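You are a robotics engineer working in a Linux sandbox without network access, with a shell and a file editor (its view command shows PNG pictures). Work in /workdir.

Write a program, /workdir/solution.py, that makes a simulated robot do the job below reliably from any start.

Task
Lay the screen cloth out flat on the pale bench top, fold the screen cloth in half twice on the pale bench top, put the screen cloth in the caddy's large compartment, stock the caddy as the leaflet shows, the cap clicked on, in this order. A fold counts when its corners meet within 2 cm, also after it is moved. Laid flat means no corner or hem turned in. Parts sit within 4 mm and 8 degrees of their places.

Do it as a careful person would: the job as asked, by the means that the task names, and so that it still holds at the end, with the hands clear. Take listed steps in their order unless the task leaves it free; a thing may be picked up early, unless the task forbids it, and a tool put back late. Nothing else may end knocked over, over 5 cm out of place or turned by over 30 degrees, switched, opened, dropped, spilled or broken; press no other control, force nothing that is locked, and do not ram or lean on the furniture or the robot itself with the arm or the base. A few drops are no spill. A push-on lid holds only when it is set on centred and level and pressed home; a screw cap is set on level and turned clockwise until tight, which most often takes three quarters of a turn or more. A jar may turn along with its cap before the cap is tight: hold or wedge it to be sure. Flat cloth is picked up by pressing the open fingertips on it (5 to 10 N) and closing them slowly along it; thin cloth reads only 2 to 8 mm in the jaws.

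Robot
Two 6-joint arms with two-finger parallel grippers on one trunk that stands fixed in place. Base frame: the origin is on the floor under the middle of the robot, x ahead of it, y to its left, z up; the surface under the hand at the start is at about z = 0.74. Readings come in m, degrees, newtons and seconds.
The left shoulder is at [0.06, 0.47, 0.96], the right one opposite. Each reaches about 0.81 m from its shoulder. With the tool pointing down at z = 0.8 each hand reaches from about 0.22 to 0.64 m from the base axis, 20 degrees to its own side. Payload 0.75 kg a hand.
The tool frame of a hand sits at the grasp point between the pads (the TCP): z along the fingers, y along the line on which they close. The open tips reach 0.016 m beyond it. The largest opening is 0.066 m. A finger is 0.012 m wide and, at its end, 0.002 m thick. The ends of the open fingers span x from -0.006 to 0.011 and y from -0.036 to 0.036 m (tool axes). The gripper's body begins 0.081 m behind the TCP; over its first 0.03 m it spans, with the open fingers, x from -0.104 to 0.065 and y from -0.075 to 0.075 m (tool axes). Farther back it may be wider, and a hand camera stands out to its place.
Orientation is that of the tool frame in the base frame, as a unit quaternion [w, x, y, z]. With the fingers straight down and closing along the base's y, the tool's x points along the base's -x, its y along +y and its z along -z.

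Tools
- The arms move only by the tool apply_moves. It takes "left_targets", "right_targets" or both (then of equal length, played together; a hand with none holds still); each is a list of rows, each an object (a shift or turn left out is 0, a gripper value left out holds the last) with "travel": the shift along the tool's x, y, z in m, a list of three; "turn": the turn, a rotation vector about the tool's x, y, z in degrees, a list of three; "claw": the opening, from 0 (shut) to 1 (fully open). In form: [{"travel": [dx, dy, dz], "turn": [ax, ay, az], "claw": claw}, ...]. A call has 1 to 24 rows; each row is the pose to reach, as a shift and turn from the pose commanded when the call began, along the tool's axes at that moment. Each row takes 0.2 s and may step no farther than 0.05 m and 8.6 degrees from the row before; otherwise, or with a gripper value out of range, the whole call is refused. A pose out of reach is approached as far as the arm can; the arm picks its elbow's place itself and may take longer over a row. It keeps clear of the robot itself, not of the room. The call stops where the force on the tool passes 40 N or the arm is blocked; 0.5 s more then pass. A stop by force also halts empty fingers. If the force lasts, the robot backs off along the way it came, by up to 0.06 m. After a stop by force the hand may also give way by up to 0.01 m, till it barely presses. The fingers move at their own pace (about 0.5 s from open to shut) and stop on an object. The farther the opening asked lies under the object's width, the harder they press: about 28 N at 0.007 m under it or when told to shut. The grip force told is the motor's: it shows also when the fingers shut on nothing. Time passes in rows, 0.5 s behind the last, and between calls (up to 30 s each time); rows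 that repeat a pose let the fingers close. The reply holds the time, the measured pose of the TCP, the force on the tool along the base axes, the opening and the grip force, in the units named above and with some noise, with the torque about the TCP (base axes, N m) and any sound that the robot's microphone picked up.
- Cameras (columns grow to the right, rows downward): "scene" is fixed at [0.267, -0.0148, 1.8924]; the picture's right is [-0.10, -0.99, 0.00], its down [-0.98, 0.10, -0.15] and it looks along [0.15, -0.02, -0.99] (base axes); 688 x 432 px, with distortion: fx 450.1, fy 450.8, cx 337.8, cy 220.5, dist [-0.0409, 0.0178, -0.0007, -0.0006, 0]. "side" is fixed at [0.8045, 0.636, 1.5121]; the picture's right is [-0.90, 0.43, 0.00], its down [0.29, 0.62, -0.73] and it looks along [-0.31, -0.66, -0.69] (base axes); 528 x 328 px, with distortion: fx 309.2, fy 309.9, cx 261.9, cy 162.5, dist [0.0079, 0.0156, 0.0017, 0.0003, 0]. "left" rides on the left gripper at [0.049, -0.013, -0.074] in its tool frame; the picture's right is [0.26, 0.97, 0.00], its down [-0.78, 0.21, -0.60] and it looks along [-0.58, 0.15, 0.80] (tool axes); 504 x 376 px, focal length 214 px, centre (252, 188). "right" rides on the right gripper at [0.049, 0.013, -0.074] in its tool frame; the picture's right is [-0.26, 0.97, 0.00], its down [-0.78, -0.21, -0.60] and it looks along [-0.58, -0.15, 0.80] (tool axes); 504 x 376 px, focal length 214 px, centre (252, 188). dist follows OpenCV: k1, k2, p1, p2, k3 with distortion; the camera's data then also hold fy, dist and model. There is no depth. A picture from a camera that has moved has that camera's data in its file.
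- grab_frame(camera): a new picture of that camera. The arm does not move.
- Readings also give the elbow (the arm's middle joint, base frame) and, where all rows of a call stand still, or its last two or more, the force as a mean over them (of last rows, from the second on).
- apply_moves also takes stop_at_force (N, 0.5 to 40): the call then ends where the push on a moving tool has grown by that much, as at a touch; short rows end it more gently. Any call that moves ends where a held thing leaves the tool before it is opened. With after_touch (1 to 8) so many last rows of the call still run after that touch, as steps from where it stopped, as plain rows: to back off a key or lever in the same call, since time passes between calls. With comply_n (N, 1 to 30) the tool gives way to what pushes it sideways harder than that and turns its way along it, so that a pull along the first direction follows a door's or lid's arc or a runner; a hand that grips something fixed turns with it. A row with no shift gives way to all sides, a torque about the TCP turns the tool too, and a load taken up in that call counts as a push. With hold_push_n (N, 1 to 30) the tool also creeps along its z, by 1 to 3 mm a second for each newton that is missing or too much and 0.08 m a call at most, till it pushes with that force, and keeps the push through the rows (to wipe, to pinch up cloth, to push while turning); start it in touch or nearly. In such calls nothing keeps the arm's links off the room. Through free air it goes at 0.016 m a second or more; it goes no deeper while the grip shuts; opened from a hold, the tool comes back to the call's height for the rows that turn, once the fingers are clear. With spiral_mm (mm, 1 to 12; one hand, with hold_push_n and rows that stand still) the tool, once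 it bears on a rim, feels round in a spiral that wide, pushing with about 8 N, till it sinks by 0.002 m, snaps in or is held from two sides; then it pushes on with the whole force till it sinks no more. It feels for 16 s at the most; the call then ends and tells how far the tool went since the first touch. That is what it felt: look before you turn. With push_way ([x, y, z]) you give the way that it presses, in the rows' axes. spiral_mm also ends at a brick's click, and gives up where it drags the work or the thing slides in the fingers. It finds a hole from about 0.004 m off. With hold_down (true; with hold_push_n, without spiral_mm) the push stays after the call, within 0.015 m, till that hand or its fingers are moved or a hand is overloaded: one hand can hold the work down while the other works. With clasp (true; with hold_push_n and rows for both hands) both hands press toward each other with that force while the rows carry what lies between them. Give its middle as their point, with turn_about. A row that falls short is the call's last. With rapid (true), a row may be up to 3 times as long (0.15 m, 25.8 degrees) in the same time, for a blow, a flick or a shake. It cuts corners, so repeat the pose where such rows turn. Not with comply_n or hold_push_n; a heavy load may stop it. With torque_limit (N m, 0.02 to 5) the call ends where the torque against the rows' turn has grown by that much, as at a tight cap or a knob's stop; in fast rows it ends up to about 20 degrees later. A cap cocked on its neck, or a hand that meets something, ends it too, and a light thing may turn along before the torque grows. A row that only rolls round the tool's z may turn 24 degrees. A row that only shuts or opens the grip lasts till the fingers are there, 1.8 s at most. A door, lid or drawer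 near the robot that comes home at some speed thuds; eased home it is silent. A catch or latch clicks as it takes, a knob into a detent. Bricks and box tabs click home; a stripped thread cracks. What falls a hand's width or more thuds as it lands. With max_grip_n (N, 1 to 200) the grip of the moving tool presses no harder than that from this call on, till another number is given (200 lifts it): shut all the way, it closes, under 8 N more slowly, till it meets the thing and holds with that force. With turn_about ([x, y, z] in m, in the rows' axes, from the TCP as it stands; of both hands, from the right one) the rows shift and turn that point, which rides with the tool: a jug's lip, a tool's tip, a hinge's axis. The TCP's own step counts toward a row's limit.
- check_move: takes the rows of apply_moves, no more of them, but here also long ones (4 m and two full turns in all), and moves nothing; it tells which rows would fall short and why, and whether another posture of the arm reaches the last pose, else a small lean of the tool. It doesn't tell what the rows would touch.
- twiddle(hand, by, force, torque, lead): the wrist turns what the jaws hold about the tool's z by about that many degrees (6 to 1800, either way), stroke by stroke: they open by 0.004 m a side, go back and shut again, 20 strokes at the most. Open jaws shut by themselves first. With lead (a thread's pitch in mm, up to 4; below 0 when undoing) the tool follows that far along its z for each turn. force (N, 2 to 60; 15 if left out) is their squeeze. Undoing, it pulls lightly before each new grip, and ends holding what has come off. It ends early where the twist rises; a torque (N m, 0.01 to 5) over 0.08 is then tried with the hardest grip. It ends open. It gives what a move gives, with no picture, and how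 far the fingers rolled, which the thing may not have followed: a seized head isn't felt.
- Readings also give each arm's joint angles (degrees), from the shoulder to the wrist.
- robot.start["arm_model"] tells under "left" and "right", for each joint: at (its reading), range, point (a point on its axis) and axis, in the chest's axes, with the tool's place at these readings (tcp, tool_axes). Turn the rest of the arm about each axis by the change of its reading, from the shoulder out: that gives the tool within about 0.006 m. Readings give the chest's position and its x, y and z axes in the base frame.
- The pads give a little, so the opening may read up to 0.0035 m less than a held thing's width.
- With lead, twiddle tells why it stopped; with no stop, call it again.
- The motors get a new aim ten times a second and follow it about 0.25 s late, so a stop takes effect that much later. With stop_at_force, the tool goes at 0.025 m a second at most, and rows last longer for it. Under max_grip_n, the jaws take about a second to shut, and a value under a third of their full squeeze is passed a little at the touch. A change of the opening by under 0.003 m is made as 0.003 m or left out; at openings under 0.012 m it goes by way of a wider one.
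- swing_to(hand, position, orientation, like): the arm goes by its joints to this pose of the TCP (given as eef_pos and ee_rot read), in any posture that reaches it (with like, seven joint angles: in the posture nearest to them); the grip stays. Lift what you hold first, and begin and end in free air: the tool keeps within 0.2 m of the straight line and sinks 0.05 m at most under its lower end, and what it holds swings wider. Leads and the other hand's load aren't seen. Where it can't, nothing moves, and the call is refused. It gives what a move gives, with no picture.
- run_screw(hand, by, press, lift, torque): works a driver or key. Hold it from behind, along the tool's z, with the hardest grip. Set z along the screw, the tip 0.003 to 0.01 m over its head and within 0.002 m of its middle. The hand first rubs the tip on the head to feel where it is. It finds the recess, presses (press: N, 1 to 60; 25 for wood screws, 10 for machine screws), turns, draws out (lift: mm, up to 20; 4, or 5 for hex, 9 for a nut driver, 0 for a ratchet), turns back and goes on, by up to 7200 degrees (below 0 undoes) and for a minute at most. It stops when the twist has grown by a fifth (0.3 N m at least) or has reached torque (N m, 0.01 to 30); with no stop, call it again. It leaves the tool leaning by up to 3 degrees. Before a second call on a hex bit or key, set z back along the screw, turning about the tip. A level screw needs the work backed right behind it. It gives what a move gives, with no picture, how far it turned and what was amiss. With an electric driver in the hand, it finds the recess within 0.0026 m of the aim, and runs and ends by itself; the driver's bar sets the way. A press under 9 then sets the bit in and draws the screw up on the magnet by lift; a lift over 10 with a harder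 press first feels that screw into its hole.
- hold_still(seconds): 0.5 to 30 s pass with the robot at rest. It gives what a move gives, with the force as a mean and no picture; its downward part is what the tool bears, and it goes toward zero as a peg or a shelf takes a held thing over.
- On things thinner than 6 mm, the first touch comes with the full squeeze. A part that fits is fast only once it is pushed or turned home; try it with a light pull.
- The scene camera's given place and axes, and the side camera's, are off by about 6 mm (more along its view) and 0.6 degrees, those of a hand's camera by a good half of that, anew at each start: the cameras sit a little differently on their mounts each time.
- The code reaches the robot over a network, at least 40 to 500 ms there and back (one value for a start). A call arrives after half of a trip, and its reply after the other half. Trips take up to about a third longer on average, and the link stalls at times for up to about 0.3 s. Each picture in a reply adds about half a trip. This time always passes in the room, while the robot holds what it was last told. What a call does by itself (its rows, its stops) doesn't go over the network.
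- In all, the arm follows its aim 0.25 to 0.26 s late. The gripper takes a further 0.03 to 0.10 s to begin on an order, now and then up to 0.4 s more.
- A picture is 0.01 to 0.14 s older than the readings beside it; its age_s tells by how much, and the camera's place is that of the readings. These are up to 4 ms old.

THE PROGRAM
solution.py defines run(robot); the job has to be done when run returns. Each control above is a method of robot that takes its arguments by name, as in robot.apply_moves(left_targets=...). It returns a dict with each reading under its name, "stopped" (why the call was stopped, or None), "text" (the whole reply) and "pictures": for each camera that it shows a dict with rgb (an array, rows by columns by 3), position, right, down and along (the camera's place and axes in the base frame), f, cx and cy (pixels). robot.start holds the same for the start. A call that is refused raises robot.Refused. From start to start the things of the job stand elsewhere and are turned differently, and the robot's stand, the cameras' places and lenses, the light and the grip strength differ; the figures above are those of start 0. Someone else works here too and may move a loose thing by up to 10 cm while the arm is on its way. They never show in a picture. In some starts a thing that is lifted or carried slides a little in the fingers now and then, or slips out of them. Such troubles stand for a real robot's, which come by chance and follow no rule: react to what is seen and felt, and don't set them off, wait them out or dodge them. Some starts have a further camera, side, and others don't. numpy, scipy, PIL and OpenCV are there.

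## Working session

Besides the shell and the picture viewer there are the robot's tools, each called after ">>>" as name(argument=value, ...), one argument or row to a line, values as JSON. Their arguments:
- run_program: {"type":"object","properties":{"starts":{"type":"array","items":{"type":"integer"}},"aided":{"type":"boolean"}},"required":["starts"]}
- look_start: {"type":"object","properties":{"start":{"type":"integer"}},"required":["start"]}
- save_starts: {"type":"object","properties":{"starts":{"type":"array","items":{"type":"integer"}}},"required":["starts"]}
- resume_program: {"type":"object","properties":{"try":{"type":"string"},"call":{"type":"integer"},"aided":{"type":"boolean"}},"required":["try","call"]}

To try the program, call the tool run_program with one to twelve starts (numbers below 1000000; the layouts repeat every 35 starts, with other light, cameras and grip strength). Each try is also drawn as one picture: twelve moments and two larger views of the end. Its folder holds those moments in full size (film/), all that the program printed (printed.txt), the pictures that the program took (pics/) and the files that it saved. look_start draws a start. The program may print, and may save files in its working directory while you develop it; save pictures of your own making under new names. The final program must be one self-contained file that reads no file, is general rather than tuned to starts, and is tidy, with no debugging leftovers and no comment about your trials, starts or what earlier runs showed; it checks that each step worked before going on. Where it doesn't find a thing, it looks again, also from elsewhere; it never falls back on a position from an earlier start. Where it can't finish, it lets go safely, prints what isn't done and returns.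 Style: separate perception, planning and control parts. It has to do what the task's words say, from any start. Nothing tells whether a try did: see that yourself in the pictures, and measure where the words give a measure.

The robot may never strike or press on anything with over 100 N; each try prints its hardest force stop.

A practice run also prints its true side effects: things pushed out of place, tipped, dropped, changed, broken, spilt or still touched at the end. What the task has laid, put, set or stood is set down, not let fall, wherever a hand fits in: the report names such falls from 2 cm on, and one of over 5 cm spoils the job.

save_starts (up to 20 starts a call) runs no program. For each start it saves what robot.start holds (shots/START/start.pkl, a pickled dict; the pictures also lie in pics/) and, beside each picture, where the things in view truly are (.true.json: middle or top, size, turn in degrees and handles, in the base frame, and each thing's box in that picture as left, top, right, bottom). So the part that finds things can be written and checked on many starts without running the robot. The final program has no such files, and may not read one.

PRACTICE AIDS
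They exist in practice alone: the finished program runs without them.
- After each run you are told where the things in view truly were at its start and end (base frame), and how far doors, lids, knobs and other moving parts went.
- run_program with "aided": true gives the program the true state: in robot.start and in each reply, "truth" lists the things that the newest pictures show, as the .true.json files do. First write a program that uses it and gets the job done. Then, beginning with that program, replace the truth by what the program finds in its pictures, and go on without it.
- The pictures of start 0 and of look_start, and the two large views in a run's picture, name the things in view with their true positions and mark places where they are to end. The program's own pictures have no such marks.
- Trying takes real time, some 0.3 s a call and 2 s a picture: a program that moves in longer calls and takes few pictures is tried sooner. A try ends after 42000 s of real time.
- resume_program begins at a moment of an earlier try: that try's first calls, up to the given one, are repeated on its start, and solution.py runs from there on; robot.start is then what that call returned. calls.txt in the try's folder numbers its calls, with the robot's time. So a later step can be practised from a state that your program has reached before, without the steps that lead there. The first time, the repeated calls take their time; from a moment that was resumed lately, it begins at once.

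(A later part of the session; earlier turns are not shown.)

```bash
cd /workdir; cat src/30_plan_base.py src/31_plan_hands.py
```

```text
# ======================================================================================
# Planning: reach, room and ways through free air
# ======================================================================================

JOINT_LIMITS = np.array([[-165, 165], [-98, 67.5], [20, 170], [-120, 120], [12, 120], [-168, 168]])
SAFE_Z = BENCH_Z + 0.16           # empty fingertips at this height pass over all that stands near


def reach_left(errors, pose):
    """How many degrees the tightest joint has to spare at a pose; negative out of reach."""
    joints = errors.motor_angles(pose)
    return float(min((joints - JOINT_LIMITS[:, 0]).min(), (JOINT_LIMITS[:, 1] - joints).min()))


def ball_box(low, high, radius):
    """Balls (x, y, z, radius) that fill a box."""
    ticks = [np.linspace(a + radius, b - radius, int(np.ceil((b - a) / radius / 1.3))) for a, b in zip(low, high)]
    return np.array([[*centre, radius * 1.1] for centre in itertools.product(*ticks)])


HAND_BALLS = np.vstack([ball_box([-0.042, -0.075, -0.125], [0.042, 0.075, -0.081], 0.02),
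                        ball_box([-0.04, -0.04, -0.2], [0.04, 0.04, -0.125], 0.035),
                        ball_box([-0.116, -0.026, -0.145], [-0.04, 0.026, -0.085], 0.025),
                        ball_box([0.03, -0.03, -0.11], [0.068, 0.03, -0.066], 0.018), [[0, 0, -HAND, 0.042]]])


def hand_balls(pose, opening):
    """The hand as balls (x, y, z, radius) in the base frame. The fingers taper towards their tips."""
    rise = np.array([0.002, 0.008, 0.015, 0.024, 0.035, 0.048, 0.063, 0.08])
    radius = 0.002 + 0.19 * rise
    fingers = [np.c_[TIP[0] + edge * 0.004 + 0 * rise, sign * (opening / 2 + radius), TIP[2] - rise, radius]
               for sign in (-1, 1) for edge in (-1, 1)]
    balls = np.vstack([*fingers, HAND_BALLS])
    return np.c_[pose.point(balls[:, :3]), balls[:, 3]]


def arm_balls(side, pose, opening=FULL_OPENING):
    joints, wrist = inverse(side, pose), pose.place - HAND * pose.axes[:, 2]
    elbow = SHOULDER[side] + rot_z(MIRROR[side] * joints[0]) @ rot_y(joints[1]) @ UPPER_ARM
    return np.vstack([hand_balls(pose, opening), np.c_[np.linspace(wrist, elbow, 7), np.full(7, 0.042)]])


def arms_apart(poses):
    left, right = (arm_balls(side, poses[side]) for side in SIDES)
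    return float((cdist(left[:, :3], right[:, :3]) - left[:, 3:] - right[:, 3]).min())


def clearance(balls, solids):
    """The least distance between the balls and the solids, as far as it is under 0.03."""
    low, high = (balls[:, :3] - balls[:, 3:]).min(0), (balls[:, :3] + balls[:, 3:]).max(0)
    middle, extent = (low + high)[:2] / 2, length(high[:2] - low[:2]) / 2
    near = [solid for solid in solids if solid.top > low[2] - 0.03
            and np.hypot(*(solid.middle[:2] - middle)) < extent + np.hypot(*solid.half) + solid.radius + 0.03]
    return min([float((solid.distance(balls[:, :3]) - balls[:, 3]).min()) for solid in near], default=0.03)


def polar_pose(side, azimuth, reach, z, lean=0.0, twist=0.0):
    """A pose at an azimuth (towards the robot's middle) and a reach from the shoulder."""
    yaw = MIRROR[side] * azimuth
    return Pose(at_height(SHOULDER[side][:2] + reach * direction(yaw), z),
                hand_axes(yaw, lean) @ rot_z(-MIRROR[side] * twist))


def stowed(side):
    """Over the robot's own base, where the hand hides nothing of the bench."""
    return polar_pose(side, 88, 0.24, 1.04)


def paths_apart(paths):
    """The least distance between the arms as they follow their paths row by row."""
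    count = max(len(path) for path in paths.values())
    return min(arms_apart({side: path[min(row, len(path) - 1)] for side, path in paths.items()}) for row in range(count))


def transit(starts, goals, speed):
    """Paths that take the hands to their goals, one waiting for the other where they would meet."""
    paths = {side: around(side, starts[side], goals[side], speed) if side in goals else [starts[side]] for side in SIDES}
    options = [paths] + [{**paths, side: [starts[side]] * wait + paths[side]} for wait in (4, 8, 16, 32) for side in goals]
    for option in options:
        if paths_apart(option) > 0.015:
            return {side: option[side] for side in goals}
    return None


# ======================================================================================
# Planning: pinches, and ways for one or two hands that hold the cloth
# ======================================================================================

PINCH_OPENING = 0.035
ROW_STEP = 0.03
WRIST_REACH = 0.592


def lean_to_reach(side, tips, hand=HAND + TIP[2], reach=WRIST_REACH):
    """How far the fingers must lean away from the shoulder to bring their tips to these points; 180 out of reach."""
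    way = np.asarray(tips) - SHOULDER[side]
    share = (length(way) ** 2 + hand ** 2 - reach ** 2) / (2 * hand * length(way))
    lean = np.degrees(np.arctan2(way[..., 2], length(way[..., :2])) + np.arcsin(np.clip(share, -1, 1)))
    return np.where(share < 0.99, lean, 180.0)


def reaching(errors, tip, yaw, tilt=0.0, roll=0.0):
    """A pose with the fingers tilted towards the heading yaw and rolled to the right of it,
    and leaning outwards no more than they must; or None."""
    radial = rot_z(heading(tip - SHOULDER[errors.side]))
    axes = radial.T @ hand_axes(yaw, tilt) @ rot_x(roll)
    out, across, up = axes[:, 2] * (HAND + TIP[2])
    least = lean_to_reach(errors.side, tip, np.hypot(out, up), np.sqrt(WRIST_REACH ** 2 - across ** 2))
    for lean in np.arange(max(least - np.degrees(np.arctan2(out, -up)), 0), 95, 2.0):
        pose = Pose.with_tip(tip, radial @ rot_y(-lean) @ axes)
        if reach_left(errors, pose) > 1.5:
            return pose
    return None


def level_tilt(side, tip, yaw):
    """The least tilt with which level fingertips reach a point; 0 if there is none."""
    tilts = np.array(sorted(range(-32, 42, 2), key=abs))
    wrists = [Pose.with_tip(tip, hand_axes(yaw, tilt)).point([0, 0, -HAND]) for tilt in tilts]
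    return float(tilts[np.argmax(length(np.array(wrists) - SHOULDER[side]) < WRIST_REACH)])


def filled_in(keys, turning=6.0):
    """Rows from key to key; a key is x, y, z, a heading, and anything else that changes evenly."""
    keys = np.array(keys, float)
    counts = np.maximum(length(np.diff(keys[:, :3], axis=0)) / ROW_STEP, abs(np.diff(keys[:, 3])) / turning).astype(int) + 1
    return np.vstack([np.linspace(a, b, count + 1)[1:] for a, b, count in zip(keys, keys[1:], counts)])


def hand_path(errors, rows):
    """Poses for rows of x, y, z, yaw, tilt and perhaps roll; None if one is out of reach."""
    path = []
    for row in rows:
        path.append(reaching(errors, np.array(row[:3]), *row[3:]))
        if path[-1] is None:
            return None
    return path


def bar_tip(side, key):
    """Where a hand's tips are for a key of the bar: the middle, heading and length of the line from left to right."""
    return np.r_[key[:2] + MIRROR[side] * key[4] / 2 * direction(key[3]), key[2]]


def bar_paths(errors, keys, twists):
    """Poses of both hands for keys of the bar. Near the bench the fingertips are level, where they can be."""
    paths = {}
    tilts = [[level_tilt(side, bar_tip(side, key), key[3] + twists[side]) * (key[2] < BENCH_Z + 0.05) for side in SIDES]
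             for key in np.array(keys)]
    rows = filled_in(np.c_[keys, tilts])
    for i, side in enumerate(SIDES):
        paths[side] = hand_path(errors[side], [[*bar_tip(side, row), row[3] + twists[side], row[5 + i]] for row in rows])
        if paths[side] is None:
            return None
    return paths


def paths_clear(paths, solids, margin=0.003):
    """Whether there are paths, and hands with shut fingers keep clear of each other and of the solids on them."""
    if paths is None or None in paths.values():
        return False
    some = {side: path[::-2] for side, path in paths.items()}
    return (all(clearance(hand_balls(pose, 0.004), solids) > margin for path in some.values() for pose in path)
            and (len(some) == 1 or paths_apart(some) > 0.008))


@dataclass
class Spot:
    """A place on the cloth to pinch. The fingers raise a ridge with this heading, give or take the slack."""
    place: np.ndarray
    ridge: float
    slack: float = 30.0
    opening: float = PINCH_OPENING
    floor: float = BENCH_Z


@dataclass
class Pinch:
    """A way to pinch a spot with both fingertips on the bench."""
    place: np.ndarray
    yaw: float
    tilt: float
    opening: float
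    cost: float = 0.0
    floor: float = BENCH_Z

    def above(self, height, roll=0.0):
        """The pose with the fingertips' lowest edge so high over the floor."""
        lowest = 0.005 * abs(np.sin(np.radians(self.tilt)))
        return Pose.with_tip(at_height(self.place, self.floor + height + lowest), hand_axes(self.yaw, self.tilt) @ rot_x(roll))

    def key(self, height):
        return [*self.place, self.floor + height, self.yaw, self.tilt]

    def hovering(self, errors):
        return reaching(errors, at_height(self.place, SAFE_Z), self.yaw, self.tilt)

    def possible(self, errors, solids):
        return (all(reach_left(errors, self.above(height)) > 1 for height in (-0.004, 0.035))
                and self.hovering(errors) is not None
                and all(clearance(hand_balls(self.above(height), self.opening + 0.004), solids) > 0.003
                        for height in (0, 0.03, 0.07)))


def pinches(errors, spot, solids):
    """The ways for one hand to pinch a spot, best first."""
    found, radial = [], heading(spot.place - SHOULDER[errors.side][:2])
    if lean_to_reach(errors.side, at_height(spot.place, BENCH_Z)) > 42:
        return found
    for flip, off in itertools.product((0, 180), np.arange(-90, 90, 15.0)):
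        yaw = radial + wrap(spot.ridge + flip + off - radial)
        least = level_tilt(errors.side, at_height(spot.place, BENCH_Z), yaw)
        for tilt in (least, least + np.copysign(12, least)) if abs(off) <= spot.slack else ():
            cost = (off / 40) ** 2 + (tilt / 35) ** 2 + ((yaw - radial) / 200) ** 2
            option = Pinch(spot.place, yaw, tilt, spot.opening, cost, spot.floor)
            if abs(tilt) < 42 and option.possible(errors, solids):
                found.append(option)
                break
    return sorted(found, key=lambda option: option.cost)


def both_fit(errors, grips):
    """Whether the hands can come to their pinches together."""
    over = {side: grip.hovering(errors[side]) for side, grip in grips.items()}
    return (min(arms_apart(over), arms_apart({side: grip.above(0) for side, grip in grips.items()})) > 0.016
            and transit({side: stowed(side) for side in SIDES}, over, 0.25) is not None)


def pinch_pairs(errors, spots, solids):
    """The ways to pinch two spots, the first with the left hand, best first."""
    left = pinches(errors["left"], spots[0], solids)
    right = pinches(errors["right"], spots[1], solids) if left else []
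    for pair in sorted(itertools.product(left, right), key=lambda pair: pair[0].cost + pair[1].cost):
        if both_fit(errors, dict(zip(SIDES, pair))):
            yield dict(zip(SIDES, pair))


def bar_between(grips, height=0.0):
    """The key of the bar between two pinches, and each hand's yaw against it."""
    left, right = (grips[side].place for side in SIDES)
    way = -90 + wrap(heading(right - left) + 90)
    return np.r_[(left + right) / 2, BENCH_Z + height, way, length(right - left)], {side: grips[side].yaw - way for side in SIDES}


def room_at(bench, places):
    """How far places on the bench are from its edges and from the things on it."""
    solids = [bench.tray, bench.caddy, *bench.standing()]
    return np.min([solid.beside(places) - 0.06 * (solid.top > CARRY_Z) for solid in solids]
                  + [places[..., 0] - bench.corner[0] + 0.005, bench.corner[0] + 0.46 - places[..., 0]], axis=0)


def over_work_area(errors, bench, z):
    place = bench.work_area().middle / 2 + [0.18, 0.01 - 0.05 * MIRROR[errors.side]]
    return reaching(errors, at_height(place, z), heading(place - SHOULDER[errors.side][:2]))


def paying_out(hang, end=0.008, drag=0.0):
    """Ways back from the end, and heights, along which a hanging cloth first grazes the bench and is then paid out.
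    With drag it is drawn along for longer, which sweeps its lower corners out behind it."""
    return [(hang + 0.04 + 2 * drag, hang + 0.012), (hang - 0.025 + drag, hang - 0.02),
            (0.42 * hang + drag / 2, max(0.55 * hang, end + 0.03)), (0.0, end)]


@dataclass
class Trail:
    """How a hanging cloth is to be laid down behind the fingertips."""
    steps: list             # the fingertips' ways back from the end, and their heights
    shape: list             # the cloth's outline about the end: ahead, to the left
    ways: dict              # the headings in which the fingertips may travel, each with a cost
    near: tuple = None      # where the end should be, if that matters

    def keys(self, end, way, *rest):
        return np.array([[*(end - back * direction(way)), BENCH_Z + height, *rest] for back, height in self.steps])

    def sites(self, bench, sides, gap=0.0):
        """Costs, ends and headings, best first."""
        grid = Grid(bench.place(0.02, 0.84), bench.place(0.42, 0.26), 0.0125)
        ends, sites = grid.xy.reshape(-1, 2), []
        outline = resampled(np.array(self.shape), 0.03)
        astray = 0 if self.near is None else (length(ends - self.near) / 0.08) ** 2
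        for way, cost in self.ways.items():
            room = room_at(bench, ends[:, None] + outline @ rot_z(way)[:2, :2].T).min(1)
            cost = cost + astray + (np.maximum(0.022 - room, 0) / 0.012) ** 2
            for side, (back, height) in itertools.product(sides, (self.steps[0], (0, 0.008))):
                tips = ends - back * direction(way) + [0, -MIRROR[side] * gap / 2] @ rot_z(wrap(way, 180))[:2, :2].T
                lean = np.maximum(lean_to_reach(side, at_height(tips, BENCH_Z + height)), 0)
                cost = cost + (lean / (25 if back == 0 else 60)) ** 2 + 50 * (lean > (42 if back == 0 else 90))
                cost = cost + (np.maximum(tips[:, 0] - bench.corner[0] - 0.44, 0) / 0.01) ** 2 + (np.maximum(0.23 - tips[:, 0], 0) / 0.02) ** 2
            sites += [(cost[i], ends[i], way) for i in np.argsort(cost)[:40:5]]
        return sorted(sites, key=lambda site: site[0])
```

```bash
cd /workdir; cat src/50_control.py; grep -n "^def \|^class \|^    def " src/10_geometry.py src/24_bench.py | cut -d: -f3- | tr '\n' ' '
```

```text
# ======================================================================================
# Control: soft arms that follow true poses
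# ======================================================================================

ROW_TIME, ROWS_PER_CALL = 0.2, 24
ROW_SHIFT, ROW_TURN = 0.048, 8.2


def quaternion(axes):
    x, y, z, w = Rotation.from_matrix(axes).as_quat()
    return [float(w), float(x), float(y), float(z)]


def eased(count):
    """Shares of a way after each of count rows, with a soft start and stop."""
    t = np.arange(1, count + 1) / count
    return t - 0.6 * np.sin(2 * np.pi * t) / (2 * np.pi)


def rows_needed(start, goal, speed):
    turn = np.degrees(length(turn_vector(start.axes.T @ goal.axes)))
    return int(np.ceil(1.6 * max(length(goal.place - start.place) / (speed * ROW_TIME), turn / 7.0, 0.6)))


def straight(start, goal, speed=0.15, count=None):
    """Poses that take the fingertips along a straight line."""
    turn = turn_vector(start.axes.T @ goal.axes)
    return [Pose.with_tip(start.tip + t * (goal.tip - start.tip), start.axes @ turn_matrix(t * turn))
            for t in eased(count or rows_needed(start, goal, speed))]


def around(side, start, goal, speed=0.2):
    """Poses that take the hand round its shoulder, never twisting the wrist past its stop."""
    def coordinates(pose):
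        reach = pose.place - SHOULDER[side]
        axes = rot_z(-heading(reach)) @ pose.axes
        axis = np.cross(-UP, axes[:, 2])
        lean = unit(axis) * np.arctan2(length(axis), -axes[2, 2])
        twist = heading((turn_matrix(-lean) @ axes @ FINGERS_DOWN)[:, 0])
        return np.r_[heading(reach), length(reach[:2]), reach[2], twist, lean]

    def pose_at(c):
        return Pose(SHOULDER[side] + at_height(c[1] * direction(c[0]), c[2]),
                    rot_z(c[0]) @ turn_matrix(c[4:]) @ rot_z(c[3]) @ FINGERS_DOWN)

    first, change = coordinates(start), coordinates(goal) - coordinates(start)
    fine = [pose_at(first + t * change) for t in np.linspace(0, 1, 9)]
    count = int(np.ceil(sum(rows_needed(a, b, speed) - 0.5 for a, b in zip(fine, fine[1:]))))
    return [pose_at(first + t * change) for t in eased(count)]


class Arm:
    """One arm: its errors, where it was told to be, and where the motors say it is."""

    def __init__(self, side):
        self.side, self.errors = side, ArmErrors(side)
        self.joints = self.command = self.aim = None
        self.way, self.trim = np.ones(6), np.zeros(6)
        self.width = self.opening = FULL_OPENING
        self.force, self.in_step = np.zeros(3), False

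    def update(self, reply):
        w, x, y, z = reply[self.side + "_ee_rot"]
        read = Pose(np.array(reply[self.side + "_eef_pos"]), Rotation.from_quat([x, y, z, w]).as_matrix())
        self.joints, self.width = inverse(self.side, read), reply[self.side + "_gripper_width"]
        self.force = np.array(reply.get(self.side + "_mean force", reply[self.side + "_contact_force"]))

    @property
    def pose(self):
        return self.errors.true_pose(self.joints)

    @property
    def goal(self):
        return self.errors.true_pose(self.aim)

    def lag(self):
        """By how much each joint stays off its command, from weight and from friction."""
        shoulder, elbow, wrist = gravity_levers(self.aim)
        sag = np.array([0, 3.0 * shoulder, 1.6 * elbow, 0, 1.2 * wrist, 0])
        friction = np.array([0.13, 0.17 + 1.7 * shoulder, 0.45, 0.08, 0.2, 0.18])
        return sag - friction * self.way + self.trim

    def command_for(self, pose):
        """Take aim at a true pose and give the pose to command for it."""
        aim = self.errors.motor_angles(pose)
        self.way = np.clip(self.way + (aim - self.aim) / 0.08, -1, 1)
        self.aim = aim
        return forward(self.side, aim - self.lag())

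    def lost_command(self):
        """After a stop, the commanded pose is the measured one."""
        self.aim, self.way, self.in_step = self.joints.copy(), np.zeros(6), False
        self.command = forward(self.side, self.aim)


class Rig:
    """The robot: moves in true poses, and pictures with true camera poses."""

    def __init__(self, robot):
        self.robot, self.arms = robot, {side: Arm(side) for side in SIDES}
        self.scene_pose, self.reply, self.heard = None, None, ""
        self.take(robot.start)
        for arm in self.arms.values():
            arm.lost_command()

    def take(self, reply):
        self.reply, self.heard = reply, self.heard + str(reply.get("heard") or "")
        for arm in self.arms.values():
            arm.update(reply)
        return reply

    @property
    def errors(self):
        return {side: arm.errors for side, arm in self.arms.items()}

    def swing(self, side, pose):
        """Go to a pose through free air; this also makes the commanded pose known exactly."""
        arm = self.arms[side]
        for short in (0.0, 0.01, 0.03):
            arm.trim, arm.in_step = np.zeros(6), True
            arm.command = arm.command_for(pose.shifted(short * unit(SHOULDER[side] - pose.place)))
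            try:
                if self.take(self.robot.swing_to(hand=side, position=arm.command.place.tolist(),
                                                 orientation=quaternion(arm.command.axes)))["stopped"]:
                    arm.lost_command()
                return
            except self.robot.Refused:
                log('REFUSED swing', side, traceback.format_exc()[-300:])  #D
                arm.lost_command()
        raise Mishap(f"the {side} arm cannot get to its pose")

    def play(self, paths, openings=None, **options):
        """Follow a list of true poses with each hand named; openings gives widths, one or one a row."""
        openings = openings or {}
        count = max([len(path) for path in paths.values()] + [np.size(widths) for widths in openings.values()])
        padded = lambda items: list(items) + [items[-1]] * (count - len(items))
        sides = [side for side in SIDES if side in paths or side in openings]
        commands = {side: [self.arms[side].command_for(pose) for pose in padded(paths[side])] if side in paths
                    else [self.arms[side].command] * count for side in sides}
        widths = {side: padded(np.atleast_1d(openings[side])) for side in openings}
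        steps, last = [], {side: self.arms[side].command for side in sides}
        for i in range(count):
            pieces = max(self.pieces(last[side], commands[side][i]) for side in sides)
            for k in range(1, pieces + 1):
                steps.append({side: (self.between(last[side], commands[side][i], k / pieces),
                                     widths[side][i] if side in widths else None) for side in sides})
            last = {side: commands[side][i] for side in sides}
        size = int(np.ceil(len(steps) / np.ceil(len(steps) / ROWS_PER_CALL)))
        for first in range(0, len(steps), size):
            chunk = steps[first:first + size]
            rows = {side + "_targets": [self.row(self.arms[side], *step[side]) for step in chunk] for side in sides}
            reply = self.take(self.robot.apply_moves(**rows, **options))
            for side in sides:
                self.arms[side].command, width = chunk[-1][side]
                if width is not None:
                    self.arms[side].opening = width
                if reply["stopped"]:
                    self.arms[side].lost_command()
            if reply["stopped"]:
                break
        return reply

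    @staticmethod
    def pieces(start, goal):
        turn = np.degrees(length(turn_vector(start.axes.T @ goal.axes)))
        return int(max(length(goal.place - start.place) / ROW_SHIFT, turn / ROW_TURN)) + 1

    @staticmethod
    def between(start, goal, share):
        return Pose(start.place + share * (goal.place - start.place),
                    start.axes @ turn_matrix(share * turn_vector(start.axes.T @ goal.axes)))

    @staticmethod
    def row(arm, pose, width):
        row = {"travel": arm.command.local(pose.place).tolist(),
               "turn": np.degrees(turn_vector(arm.command.axes.T @ pose.axes)).tolist()}
        if width is not None:
            row["claw"] = float(np.clip(width / FULL_OPENING, 0, 1))
        return row

    def move(self, side, *poses, speed=0.15, opening=None, **options):
        """Go straight through the poses, one after the other."""
        stations = [self.arms[side].goal, *poses]
        path = [pose for a, b in zip(stations, stations[1:]) for pose in straight(a, b, speed)]
        return self.play({side: path}, None if opening is None else {side: opening}, **options)

    def glide(self, goals, speed=0.15, openings=None, **options):
        """Take each hand named straight to its goal, all in the same time."""
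        count = max(rows_needed(self.arms[side].goal, goal, speed) for side, goal in goals.items())
        return self.play({side: straight(self.arms[side].goal, goal, count=count) for side, goal in goals.items()},
                         openings, **options)

    def travel(self, goals, speed=0.25, openings=None):
        """Take each hand named round its shoulder to its goal, clear of the other arm."""
        paths = transit({side: arm.goal for side, arm in self.arms.items()}, goals, speed)
        if paths is None:
            for side in SIDES:
                self.play({side: around(side, self.arms[side].goal, stowed(side), speed)})
            paths = transit({side: arm.goal for side, arm in self.arms.items()}, goals, speed)
        if paths is None:
            raise Mishap("the arms are in each other's way")
        return self.play(paths, openings)

    def resume(self, side):
        """After a stop or a move that fell short, make the commanded pose known again."""
        self.swing(side, self.arms[side].pose.shifted(UP * 0.01))

    def withdraw(self, side):
        """Draw the hand back along its fingers to a safe height."""
        arm = self.arms[side]
        if arm.pose.tip[2] < SAFE_Z - 0.018:
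            self.move(side, drawn_back(arm.goal))
        if not arm.in_step or length(arm.pose.tip - arm.goal.tip) > 0.006:
            self.resume(side)
            if arm.pose.tip[2] < SAFE_Z - 0.018:
                self.move(side, drawn_back(arm.goal))

    def stow(self, *sides):
        for side in sides:
            self.withdraw(side)
        away = [side for side in sides if length(self.arms[side].goal.place - stowed(side).place) > 0.02]
        if away:
            self.travel({side: stowed(side) for side in away}, speed=0.3)

    def fetch(self, side, pose, opening):
        """Bring one empty hand to a pose in free air, with the other out of the way."""
        self.stow(*(other for other in SIDES if other != side))
        self.withdraw(side)
        self.travel({side: pose}, openings={side: opening})
        self.withdraw(side)

    def settle(self, side, tolerance=0.001, tries=3):
        """In free air, trim the command until the hand is at its goal."""
        arm = self.arms[side]
        for _ in range(tries):
            if length(arm.pose.tip - arm.goal.tip) < tolerance:
                break
            error = arm.aim - arm.joints
            turned = (error * arm.way < 0) & (abs(error) > 0.1)
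            arm.trim -= np.where(turned, 0.0, error * (abs(error) > 0.03))
            arm.way = np.where(turned, np.sign(error), arm.way)
            self.play({side: [arm.goal] * 2})

    def ease_down(self, side, pose):
        """Come down to a pose in free air by small steps, trimming the command after each."""
        arm = self.arms[side]
        for height in (0.007, 0.0035, 0.0):
            self.play({side: straight(arm.goal, pose.shifted(UP * height), speed=0.04) + [pose.shifted(UP * height)]})
            arm.trim -= np.clip(0.8 * (arm.aim - arm.joints), -0.4, 0.4)

    def grip(self, openings, rows=3, **options):
        """Take the fingers of each hand named to a width, evenly over some rows."""
        widths = {side: np.linspace(self.arms[side].width, width, rows + 1)[1:] for side, width in openings.items()}
        return self.play({}, widths, **options)

    def look(self, camera, frames=1):
        pictures = [self.robot.grab_frame(camera=camera)["pictures"][camera] for _ in range(frames)]
        view = View({**pictures[-1], "rgb": np.mean([picture["rgb"] for picture in pictures], axis=0, dtype=np.float32)})
        if camera in SIDES:
            axes = view.pose.axes @ CAMERA_AXES[camera].T
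            view.joints = inverse(camera, Pose(view.pose.place - axes @ CAMERA_PLACE[camera], axes))
            arm = self.arms[camera]
            view.pose, view.hidden = arm.errors.camera_pose(view.joints), finger_mask(view, arm.errors.camera_on_hand(), arm.width)
        elif self.scene_pose is not None:
            view.pose = self.scene_pose
        return view
def rot_x(angle): def rot_y(angle): def rot_z(angle): def turn_matrix(vector): def turn_vector(matrix): def unit(vector): def length(vector): def heading(vector): def direction(angle): def wrap(angle, period=360.0): def at_height(points, z): def hand_axes(yaw, lean=0.0): class Pose:     def point(self, local):     def local(self, point):     def shifted(self, shift):     def tip(self):     def with_tip(tip, axes): class Solid:     def beside(self, points):     def distance(self, points):     def place(self, local):     def hollow(self, floor, wall=0.003):     def border(self, margin, count=40):     def corners(self): def forward(side, joints): def inverse(side, pose): class ArmErrors:     def joint_errors(self, joints):     def true_pose(self, joints):     def motor_angles(self, pose):     def camera_on_hand(self):     def camera_pose(self, joints): def gravity_levers(joints): class View:     def __init__(self, picture):     def without(self, mask):     def unmasked(self):     def distort(self, xy):     def project(self, points, pose=None):     def rays(self, pixels):     def on_plane(self, pixels, z=BENCH_Z):     def inside(self, pixels, margin=0): class Grid:     def __init__(self, low, high, cell):     def place(self, index):     def index(self, place):     def pixels(self, view, z=BENCH_Z, pose=None):     def read(self, layer, places): def sample(image, pixels): def remap(image, pixels): def rim_points(caddy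, part, wider=0.0): def rim_in_view(view, caddy, part): def fit_sockets(view, caddy, part, empty):     def shine(box, which): class Bench:     def __init__(self, scene):     def place(self, back, right):     def floor_at(self, places):     def compartment(self):     def seat(self, part):     def without_seated(self, view, but=None):     def in_seat(self, view, part):     def work_area(self, margin=0.0):     def in_the_way(self):     def note_caddy(self, caddy):     def update_boxes(self, view, only_missing=False):     def update(self, scene):     def update_from_hand(self, view, part):     def fixtures(self):     def caddy_solids(self):     def standing(self, without=()):     def solids(self, without=()): 
```

```bash
cd /workdir/dev; cat > sum5.py <<'EOF'
# compact flatten history: sum5.py RUN [maxitems]
import sys,glob,re
mx=int(sys.argv[2]) if len(sys.argv)>2 else 45
for d in sorted(glob.glob('/workdir/runs/%s_start*'%sys.argv[1]),key=lambda s:int(s.split('start')[1])):
    out=[]; act=''
    for l in open(d+'/log.txt'):
        m=re.match(r'\[(\d+) t(\d+)\] (.*)',l)
        if not m: continue
        r=m[3]
        if r.startswith('DID'):
            w=r.split(); act+={'shallow':'S','deep':'D','strip':'1','pull':'p','slide':'sl'}.get(w[1],w[1])+(w[2][0] if w[1] in('shallow','deep') else '')
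        elif r.startswith('MISHAP'): act+='X'
        elif r.startswith('no pull'): act+='(np)'
        elif (k:=re.match(r'f(\d+) area ([\d.]+) .*miss \[(.*)\] *(FLAT)?',r)):
            a=float(k[2]); out.append('%s:%s%.0f%s%s'%(k[1],act,100*a,'/%.0f'%max(map(float,k[3].split(','))) if a>0.9 else '','F' if k[4] else '')); act=''
            if len(out)==1: out[0]='t'+m[2]+' '+out[0]
        elif r.startswith('STEP'): out.append('DONE t'+m[2]); break
    print(d.split('start')[1],'|',' '.join(out[:mx]))
EOF
python3 sum5.py 051
```

```text
0 | t247 0:29 1:Sa77 2:Dt80 3:p78 4:p93/12 5:p96/8 6:p97/15 7:p98/16 8:p98/16 9:sl98/12 10:Da76 11:p91/6 12:p91/10 13:p91/6 14:Dt84 15:p91/8 16:p99/4F 17:99/5F DONE t840
2 | t197 0:26 1:140 2:Sa55 3:St84 4:Dt57 5:p73 6:p86 7:p81 8:p88 9:p86 10:p92/19 11:p88 12:(np)Da72 13:p77 14:p88 15:p86 16:p91/15 17:p87 18:p94/14 19:p90 20:p93/13 21:Dt79 22:p81 23:p91/25 24:p86 25:p94/10 26:p88 27:p94/7 28:Da80 29:p92/12 30:p98/7F 31:sl98/6F 32:sl99/5F 33:Dt88 34:p94/6F 35:94/6F DONE t1346
3 | t172 0:25 1:134 2:St78 3:Da77 4:p90 5:p83 6:p93/8 7:p82 8:p98/6F 9:98/6F DONE t464
4 | t239 0:22 1:135 2:Sa43 3:St65 4:Dt48 5:Dt42 6:Sa55 7:Sa47 8:St49 9:Sa48 10:Sa46 11:St77 12:Da78 13:p94/12 14:p96/11 15:p97/12 16:p96/12 17:p98/11 18:Dt81 19:p86 20:p83 21:p91/23 22:p85 23:p92/15 24:sl94/14 25:sl96/16 26:Da78 27:p88 28:p94/14 29:p98/14 30:p97/14 31:p99/14
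5 | t182 0:18 1:X20 2:X20 3:X20 4:X21 5:X22 6:136 7:Sa45 8:St82 9:Dt80 10:p90/9 11:p90 12:p98/5F 13:98/5F DONE t605
6 | t198 0:30 1:136 2:Sa48 3:St93/10 4:Da78 5:p88 6:p83 7:p94/10 8:p90 9:p97/9 10:p93/8 11:p96/9 12:Dt79 13:p96/9 14:p96/6F 15:96/6F DONE t784
7 | t178 0:24 1:137 2:Sa47 3:St85 4:Da82 5:p98/11 6:p97/10 7:p96/13 8:Dt85 9:p94/8 10:p98/15 11:p97/14 12:p98/14 13:Da76 14:p86 15:p89 16:p92/22 17:p93/18 18:p98/19 19:p98/15 20:p98/18 21:Dt90 22:p97/10 23:p98/9 24:p99/11 25:p98/10 26:Dt77 27:p74 28:p72 29:Dt70 30:p79 31:p86 32:p97/14 33:p95/13 34:p99/13 35:sl98/14 36:Da81 37:p89 38:p98/23 39:p97/20 40:p98/21 41:Dt80 42:p87 43:p96/12 44:p99/15
12 | t136 0:22 1:137 2:Sa56 3:140 4:Sa44 5:126 6:X28 7:X28 8:Sa41 9:Sa41 10:Sa37 11:Sa36 12:St74 13:Da71 14:p91/4 15:p92/6 16:p92/7 17:Dt86 18:p87 19:p95/18 20:p93/19 21:p93/18
18 | t281 0:28 1:141 2:Sa45 3:St90/6 4:Da78 5:p89 6:p98/10 7:p98/9 8:p99/8F 9:99/7F DONE t595
19 | t168 0:29 1:St89 2:Da80 3:p77 4:p97/6 5:p98/5F 6:98/5F DONE t344
21 | t255 0:XXXXXXXXXXXX14 1:134 2:Sa44 3:St73 4:St68 5:Sa89 6:Dt88 7:p92/15 8:p99/14 9:p98/10 10:p99/12 11:sl99/16 12:Dt88 13:(np)p91/21 14:p95/15 15:p98/15 16:p100/16 17:p98/15 18:p100/16 19:sl99/15 20:Dt81 21:p88 22:p96/28 23:p95/23 24:p98/13 25:p97/13 26:p97/13 27:sl99/14 28:Da82 29:p94/12 30:p90 31:p94/19 32:sl96/19 33:sl87 34:Dt80 35:p96/14 36:p92/14 37:p96/14 38:sl97/15 39:sl93/18 40:Dt71 41:p75 42:p95/23 43:p92/15 44:p96/14
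27 | t279 0:X28 1:X31 2:X32 3:136 4:Sa45 5:St97/4F 6:97/4F DONE t478
```

```bash
cd /workdir/dev; sed -i 's/def zoomed(f,half=0.17,cell=0.0009):/def zoomed(f,half=float(os.environ.get("H",0.17))):\n    cell=half\/189/' z.py; H=0.21 python3 z.py 4 '051_start7/c*_f3.pkl' '051_start7/c*_f4.pkl' '051_start7/c*_f5.pkl' '051_start7/c*_f7.pkl' '051_start7/c*_f8.pkl' '051_start7/c*_f12.pkl' '051_start7/c*_f20.pkl' '051_start7/c*_f25.pkl' '051_start21/c*_f5.pkl' '051_start21/c*_f6.pkl' '051_start21/c*_f10.pkl' '051_start4/c*_f17.pkl'
```

```text
(no output)
```

View /workdir/view/a.png

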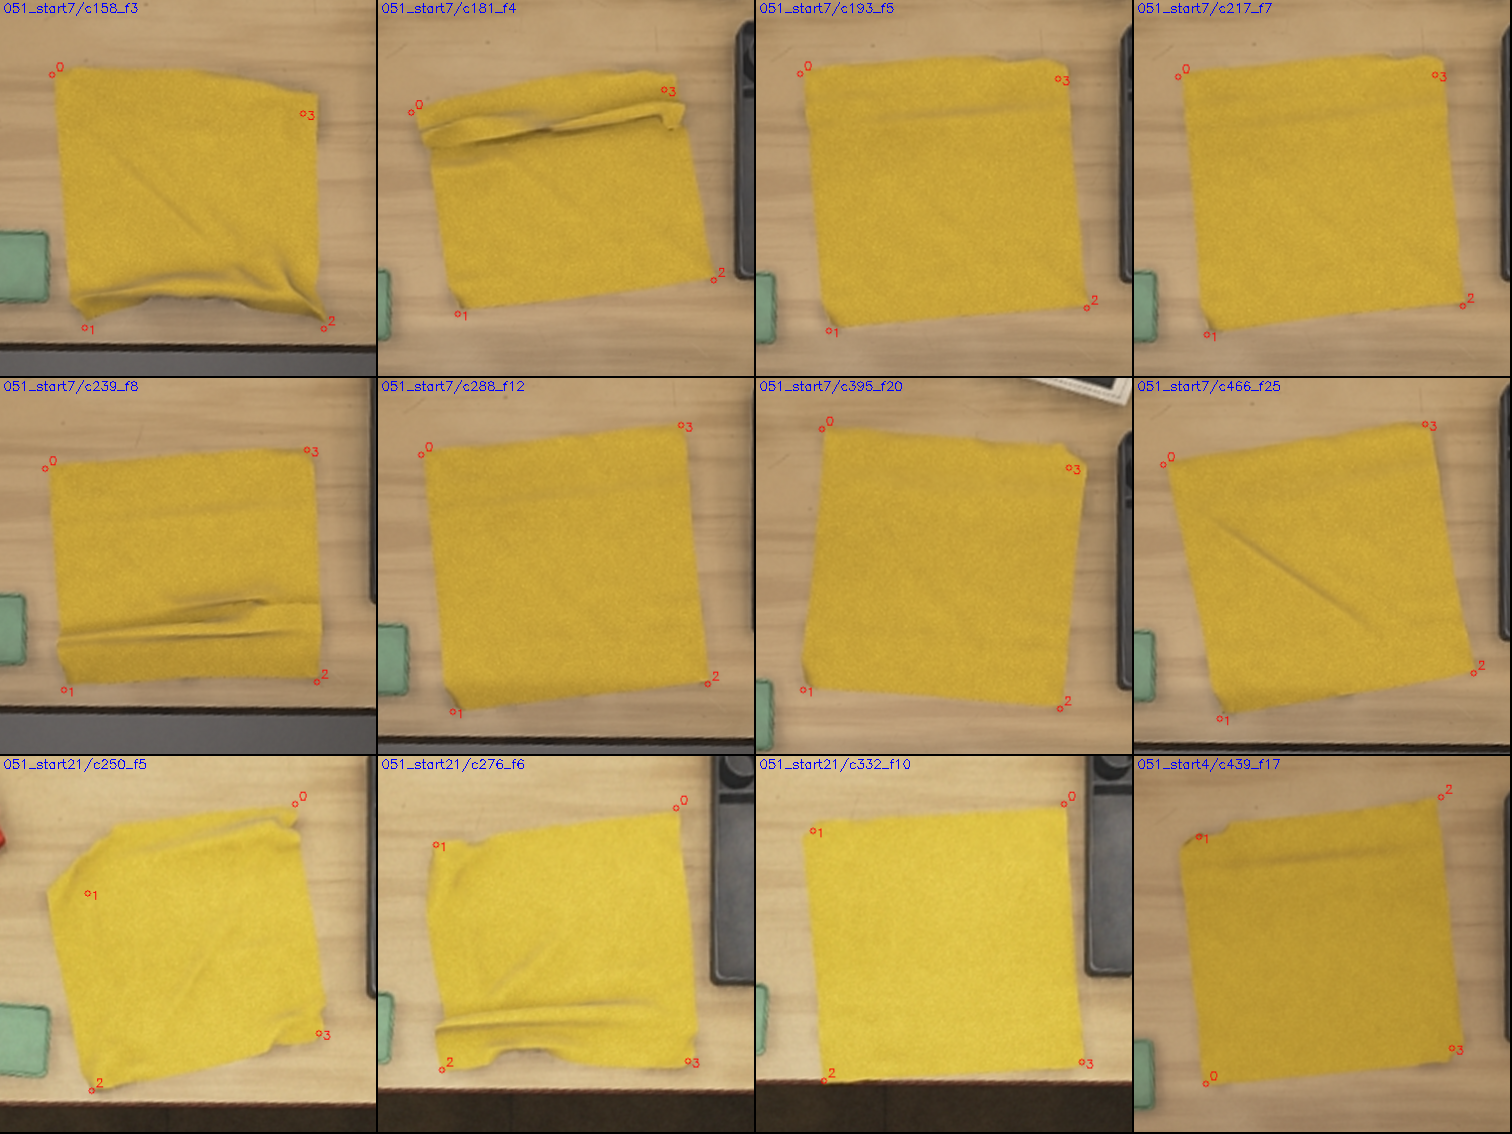

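```bash
cd /workdir/dev; cat fake.py; sed -n '/^def hand_axes/,/^class Pose/p;/^def forward/,/^class ArmErrors/p' ../src/10_geometry.py; grep -n "^[A-Z_, ]* = " ../src/10_geometry.py | cut -c1-170; python3 - <<'EOF'
import pickle,glob
d=pickle.load(open(sorted(glob.glob('/workdir/shots/*/start.pkl'))[0],'rb'))
m=d['arm_model']['right']; print([ (j['range']) for j in (m['joints'] if 'joints' in m else m.values()) if isinstance(j,dict)])
EOF
grep -h -B3 "STEP put it" ../runs/051*/log.txt | grep -v corners | grep -v area | cut -c1-100; grep -h -A1 scooped ../runs/051*/log.txt | cut -c1-90 | grep -v '^--'
```

```text
from lib import *
def fake_bench(dx=0,dy=0):
    b=Bench.__new__(Bench); b.corner=np.array([0.25+dx,0.48+dy]); b.tray=replace(TRAY,middle=np.array([0.33+dx,0.18+dy])); b.caddy=replace(CADDY,middle=np.array([0.5+dx,-0.435+dy])); b.cloth=None; b.loose={BRUSH:resting(BRUSH,b.tray.middle,0.744)}; b.seated=[]; b.failed={p:[] for p in PARTS}; return b
ERR={s:ArmErrors(s) for s in SIDES}
def hand_axes(yaw, lean=0.0):
    """Tool axes with the fingers down, leaning towards the heading yaw, and closing across it."""
    return rot_z(yaw) @ rot_y(-lean) @ FINGERS_DOWN


@dataclass
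class Pose:
def forward(side, joints):
    mirror = MIRROR[side]
    axes = rot_z(mirror * joints[0]) @ rot_y(joints[1])
    place = SHOULDER[side] + axes @ UPPER_ARM
    axes = axes @ rot_y(joints[2] - 90)
    place = place + FOREARM * axes[:, 0]
    axes = axes @ rot_x(mirror * joints[3]) @ rot_y(joints[4]) @ rot_x(mirror * joints[5])
    return Pose(place + HAND * axes[:, 0], axes @ FINGERS_AHEAD)


def inverse(side, pose):
    """Joint angles with the elbow up. Out of reach, the arm is stretched towards the pose."""
    wrist = pose.place - HAND * pose.axes[:, 2] - SHOULDER[side]
    upper = length(UPPER_ARM)
    span = np.clip(length(wrist), 0.05, upper + FOREARM - 1e-6)
    kink = np.degrees(np.arctan2(UPPER_ARM[0], UPPER_ARM[2]))
    rise = np.degrees(np.arctan2(wrist[2], length(wrist[:2])))
    at_shoulder = np.degrees(np.arccos((upper ** 2 + span ** 2 - FOREARM ** 2) / (2 * upper * span)))
    at_elbow = np.degrees(np.arccos((upper ** 2 + FOREARM ** 2 - span ** 2) / (2 * upper * FOREARM)))
    azimuth, shoulder, elbow = heading(wrist), 90 - kink - rise - at_shoulder, 180 - at_elbow + kink
    m = (rot_z(azimuth) @ rot_y(shoulder + elbow - 90)).T @ pose.axes @ FINGERS_AHEAD.T
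    roll, pitch, twist = np.degrees([np.arctan2(m[1, 0], -m[2, 0]), np.arccos(np.clip(m[0, 0], -1, 1)),
                                     np.arctan2(m[0, 1], m[0, 2])])
    mirror = MIRROR[side]
    return np.array([mirror * azimuth, shoulder, elbow, mirror * roll, pitch, mirror * twist])


@dataclass
class ArmErrors:
7:SHOULDER = {"left": np.array([0.06, 0.47, 0.96]), "right": np.array([0.06, -0.47, 0.96])}
8:MIRROR = {"left": -1.0, "right": 1.0}
9:UPPER_ARM, FOREARM, HAND = np.array([0.06, 0.0, 0.3]), 0.3, 0.1997
10:FINGERS_DOWN = np.diag([-1.0, 1.0, -1.0])
11:FINGERS_AHEAD = np.array([[0.0, 0.0, 1.0], [0.0, 1.0, 0.0], [-1.0, 0.0, 0.0]])
12:FULL_OPENING = 0.066
13:TIP = np.array([0.0035, 0.0, 0.0155])          # midway between the fingertips, in tool axes
14:CAMERA_PLACE = {"left": np.array([0.04858, -0.01287, -0.07434]),
16:CAMERA_AXES = {"left": np.array([[0.2567, -0.7758, -0.5765], [0.9665, 0.2061, 0.1530], [0.0002, -0.5964, 0.8027]]),
168:    SPREAD = np.r_[2.0, 1.0, 1.0, 4.0, 1.5, 3.0, [0.004] * 3, [0.004] * 3, [0.006] * 3, [0.5] * 3]
[]
[318 t707] hold [0.0075]
[324 t720] STEP put it in the caddy False [123.8, 240.5]
--
[220 t443] hold [0.0053]
[226 t457] STEP put it in the caddy False [150.8, 154.2]
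--
[375 t776] hold [0.0079]
[381 t790] STEP put it in the caddy False [131.4, 229.7]
--
[1546 t3653] hold [0.0084]
[1552 t3667] STEP put it in the caddy False [130.6, 247.2]
--
[514 t1103] hold [0.0042]
[520 t1116] STEP put it in the caddy False [150.1, 155.8]
--
[1306 t2807] hold [0.0032]
[1312 t2819] STEP put it in the caddy False [149.0, 162.0]
[317 t705] scooped [-0.4, -2.0, 4.4]
[318 t707] hold [0.0075]
[219 t442] scooped [-0.2, -1.7, 3.8]
[220 t443] hold [0.0053]
[374 t775] scooped [-1.1, -2.8, 3.9]
[375 t776] hold [0.0079]
[1545 t3651] scooped [0.4, -1.6, 4.0]
[1546 t3653] hold [0.0084]
[513 t1102] scooped [1.2, -1.1, 4.1]
[514 t1103] hold [0.0042]
[1305 t2806] scooped [-0.4, -2.1, 4.0]
[1306 t2807] hold [0.0032]
```

```bash
cd /workdir/dev; cat ../src/24_bench.py | sed -n '1,75p'; sed -n '/def fixtures/,$p' ../src/24_bench.py; cat t6.py; sed -n '/^def find_bench/,/^def locate/p;/^def clear_room/,/^def stock_part/p' ../src/62_part_jobs.py
```

```text
# ======================================================================================
# Perception: the caddy's sockets, and what is known of the bench
# ======================================================================================

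BENCH_WIDTH, WIDTH_IN_USE = 1.24, 1.06      # leads lie along the right end
LINING = 0.004                    # the floors of the tray and the caddy lie this high above the bench
TRAY = Solid(np.zeros(2), BENCH_Z + 0.018, half=(0.04, 0.125))
CADDY = Solid(np.zeros(2), BENCH_Z + 0.036, half=(0.14, 0.106))
COMPARTMENT = Solid(np.array([-0.036, 0.0]), BENCH_Z + LINING, half=(0.1, 0.101))
SOCKETS = {     # from left to right as the leaflet has them: place in the caddy, height and middle radius of the rim
    BOTTLE: ((0.103, 0.0762), 0.0357, 0.021), BRUSH: ((0.103, 0.0282), 0.0357, 0.0103),
    TUBE: ((0.103, -0.0148), 0.0357, 0.0155), BULB: ((0.103, -0.072), 0.0252, 0.0175)}
TRUNK = [Solid(np.zeros(2), 0.843, half=(0.16, 0.284)), Solid(np.zeros(2), 0.808, half=(0.189, 0.5)),
         *(Solid(SHOULDER[side][:2], 0.885, 0.121) for side in SIDES)]      # what the arms keep clear of by themselves
COLLAR = 0.103                    # the height on the bottle of the collar over which the cap goes
CAP_SEAT = 0.0925                 # the height on the bottle of the cap's lower edge when it is on


def rim_points(caddy, part, wider=0.0):
    place, height, radius = SOCKETS[part]
    circle = np.array([direction(angle) for angle in range(0, 360, 8)])
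    return at_height(caddy.place(place) + (radius + wider) * circle, BENCH_Z + height)


def rim_in_view(view, caddy, part):
    """Which points of a socket's rim the picture shows."""
    pixels = view.project(rim_points(caddy, part))
    return view.inside(pixels, 3) & (sample(view.hidden, pixels) == 0)


def fit_sockets(view, caddy, part, empty):
    """The caddy moved to where the empty sockets' rims shine, one of them best; and how clearly that one shows."""
    shade = np.log(blur(view.rgb.mean(2), 0.6) + 4)
    moved = lambda x: replace(caddy, middle=caddy.middle + x)

    def shine(box, which):
        hole, inner, outer, beside = (sample(shade, view.project(rim_points(box, which, wider)))
                                      for wider in (-0.0022, -0.0008, 0.0008, 0.0022))
        steps = (inner - hole).clip(-0.1, 0.3) + (outer - beside).clip(-0.1, 0.3)
        return (steps * rim_in_view(view, box, which)).mean()

    everywhere = itertools.product(np.arange(-0.015, 0.0151, 0.0015), repeat=2)
    rough = max(everywhere, key=lambda x: sum(shine(moved(x), which) for which in empty))
    best = moved(climb(lambda x: shine(moved(x), part), rough, [0.001, 0.001]))
    return best, shine(best, part)


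class Bench:
    """What is known of the bench top and the things on it."""

    def __init__(self, scene):
        self.corner = find_bench_corner(scene)
        self.tray = self.caddy = self.cloth = None
        self.fold_faces = None                              # the direction from the cloth's middle to its last fold
        self.loose, self.seated = {}, []
        self.failed = {part: [] for part in PARTS}          # the ways to handle each part that have not worked
        self.update(scene)

    def place(self, back, right):
        """The point so far behind the bench's front edge and so far from its left edge."""
        return self.corner + [back, -right]

    def floor_at(self, places):
        """The height on which a part would rest; 0 off the part of the bench that is in use."""
        places = np.asarray(places)[..., :2]
        in_use = (abs(places - self.place(0.23, WIDTH_IN_USE / 2)) < [0.23, WIDTH_IN_USE / 2]).all(-1)
        lined = sum(box.beside(places) < 0 for box in (self.tray, self.caddy) if box)
        return in_use * (BENCH_Z + LINING * lined)

    def compartment(self):
        return replace(COMPARTMENT, middle=self.caddy.place(COMPARTMENT.middle), yaw=self.caddy.yaw)

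    def seat(self, part):
    def fixtures(self):
        """The robot's trunk, the leaflet that leans away at the back, the wall on the right, and the leads."""
        back = [Solid(self.place(depth + 0.3, BENCH_WIDTH / 2), BENCH_Z + top, half=(0.3, BENCH_WIDTH / 2))
                for depth, top in ((0.475, 0.07), (0.51, 0.15), (0.55, 0.3))]
        return TRUNK + back + [Solid(self.place(0.3, BENCH_WIDTH + 0.3), 2.0, half=(1.0, 0.3)),
                               Solid(self.place(0.45, 1.15), BENCH_Z + 0.012, half=(0.21, 0.07))]

    def caddy_solids(self):
        caddy = self.caddy
        return caddy.hollow(BENCH_Z + LINING) + [Solid(caddy.place((0.0655, 0)), caddy.top, 0.0015, (0, caddy.half[1]), caddy.yaw)] + [
            Solid(caddy.place(place), BENCH_Z + height, radius + 0.001) for place, height, radius in SOCKETS.values()]

    def standing(self, without=()):
        sightings = [sighting for sighting in (*self.loose.values(), *map(self.seat, self.seated)) if sighting.part not in without]
        return [solid for sighting in sightings for solid in sighting.solids()]

    def solids(self, without=()):
        return self.fixtures() + self.tray.hollow(BENCH_Z + LINING) + self.caddy_solids() + self.standing(without)
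def run(robot):
    rig=begin(robot,'047_start10/half.pkl')
    try:
        bench=Bench(rig.look('scene',2)); bench.fold_faces=rig.extra['towards']; done=[1,2]
        put_cloth_away(rig,bench,done)
    except Exception: log(traceback.format_exc())
    log('real',time.time()-T0)
def find_bench(rig, scene):
    """The bench with the caddy and the tray on it; what the scene camera does not show, the hands' cameras look for."""
    bench, views = Bench(scene), hand_views(rig, 1.05)
    while not (bench.caddy and bench.tray):
        view = next(views, None)
        if view is None:
            raise Trouble("the caddy and the tray cannot both be found")
        bench.update_boxes(view, only_missing=True)
        survey(rig, bench)
    return bench


def search(rig, bench, part):
    """If it is not known where a part is, look for it from above and then with the hands' cameras."""
    if part not in bench.loose:
        survey(rig, bench)
    return part in bench.loose or any(bench.update_from_hand(view, part) for view in hand_views(rig))


def locate(rig, bench, part):
def clear_room(rig, bench):
    """Stand the parts aside that are in the way of the work on the cloth."""
    left_out = []
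    for _ in range(12):
        survey(rig, bench)
        in_way = [part for part in bench.in_the_way() if part not in left_out]
        if not in_way:
            break
        part = max(in_way, key=lambda part: bench.loose[part].middle[1])
        here, keep_out = bench.loose[part].middle[:2], [bench.work_area(0.09)]
        no_nearer = [Solid(here - [0, 1], 0, half=(1, 1.05))]
        if not (shift_part(rig, bench, part, keep_out, lambda spots: length(spots - here) - spots[:, 1])
                or shift_part(rig, bench, part, no_nearer, lambda spots: length(spots - SHOULDER["left"][:2]))):
            left_out.append(part)


def stock_part(rig, bench, part):
```

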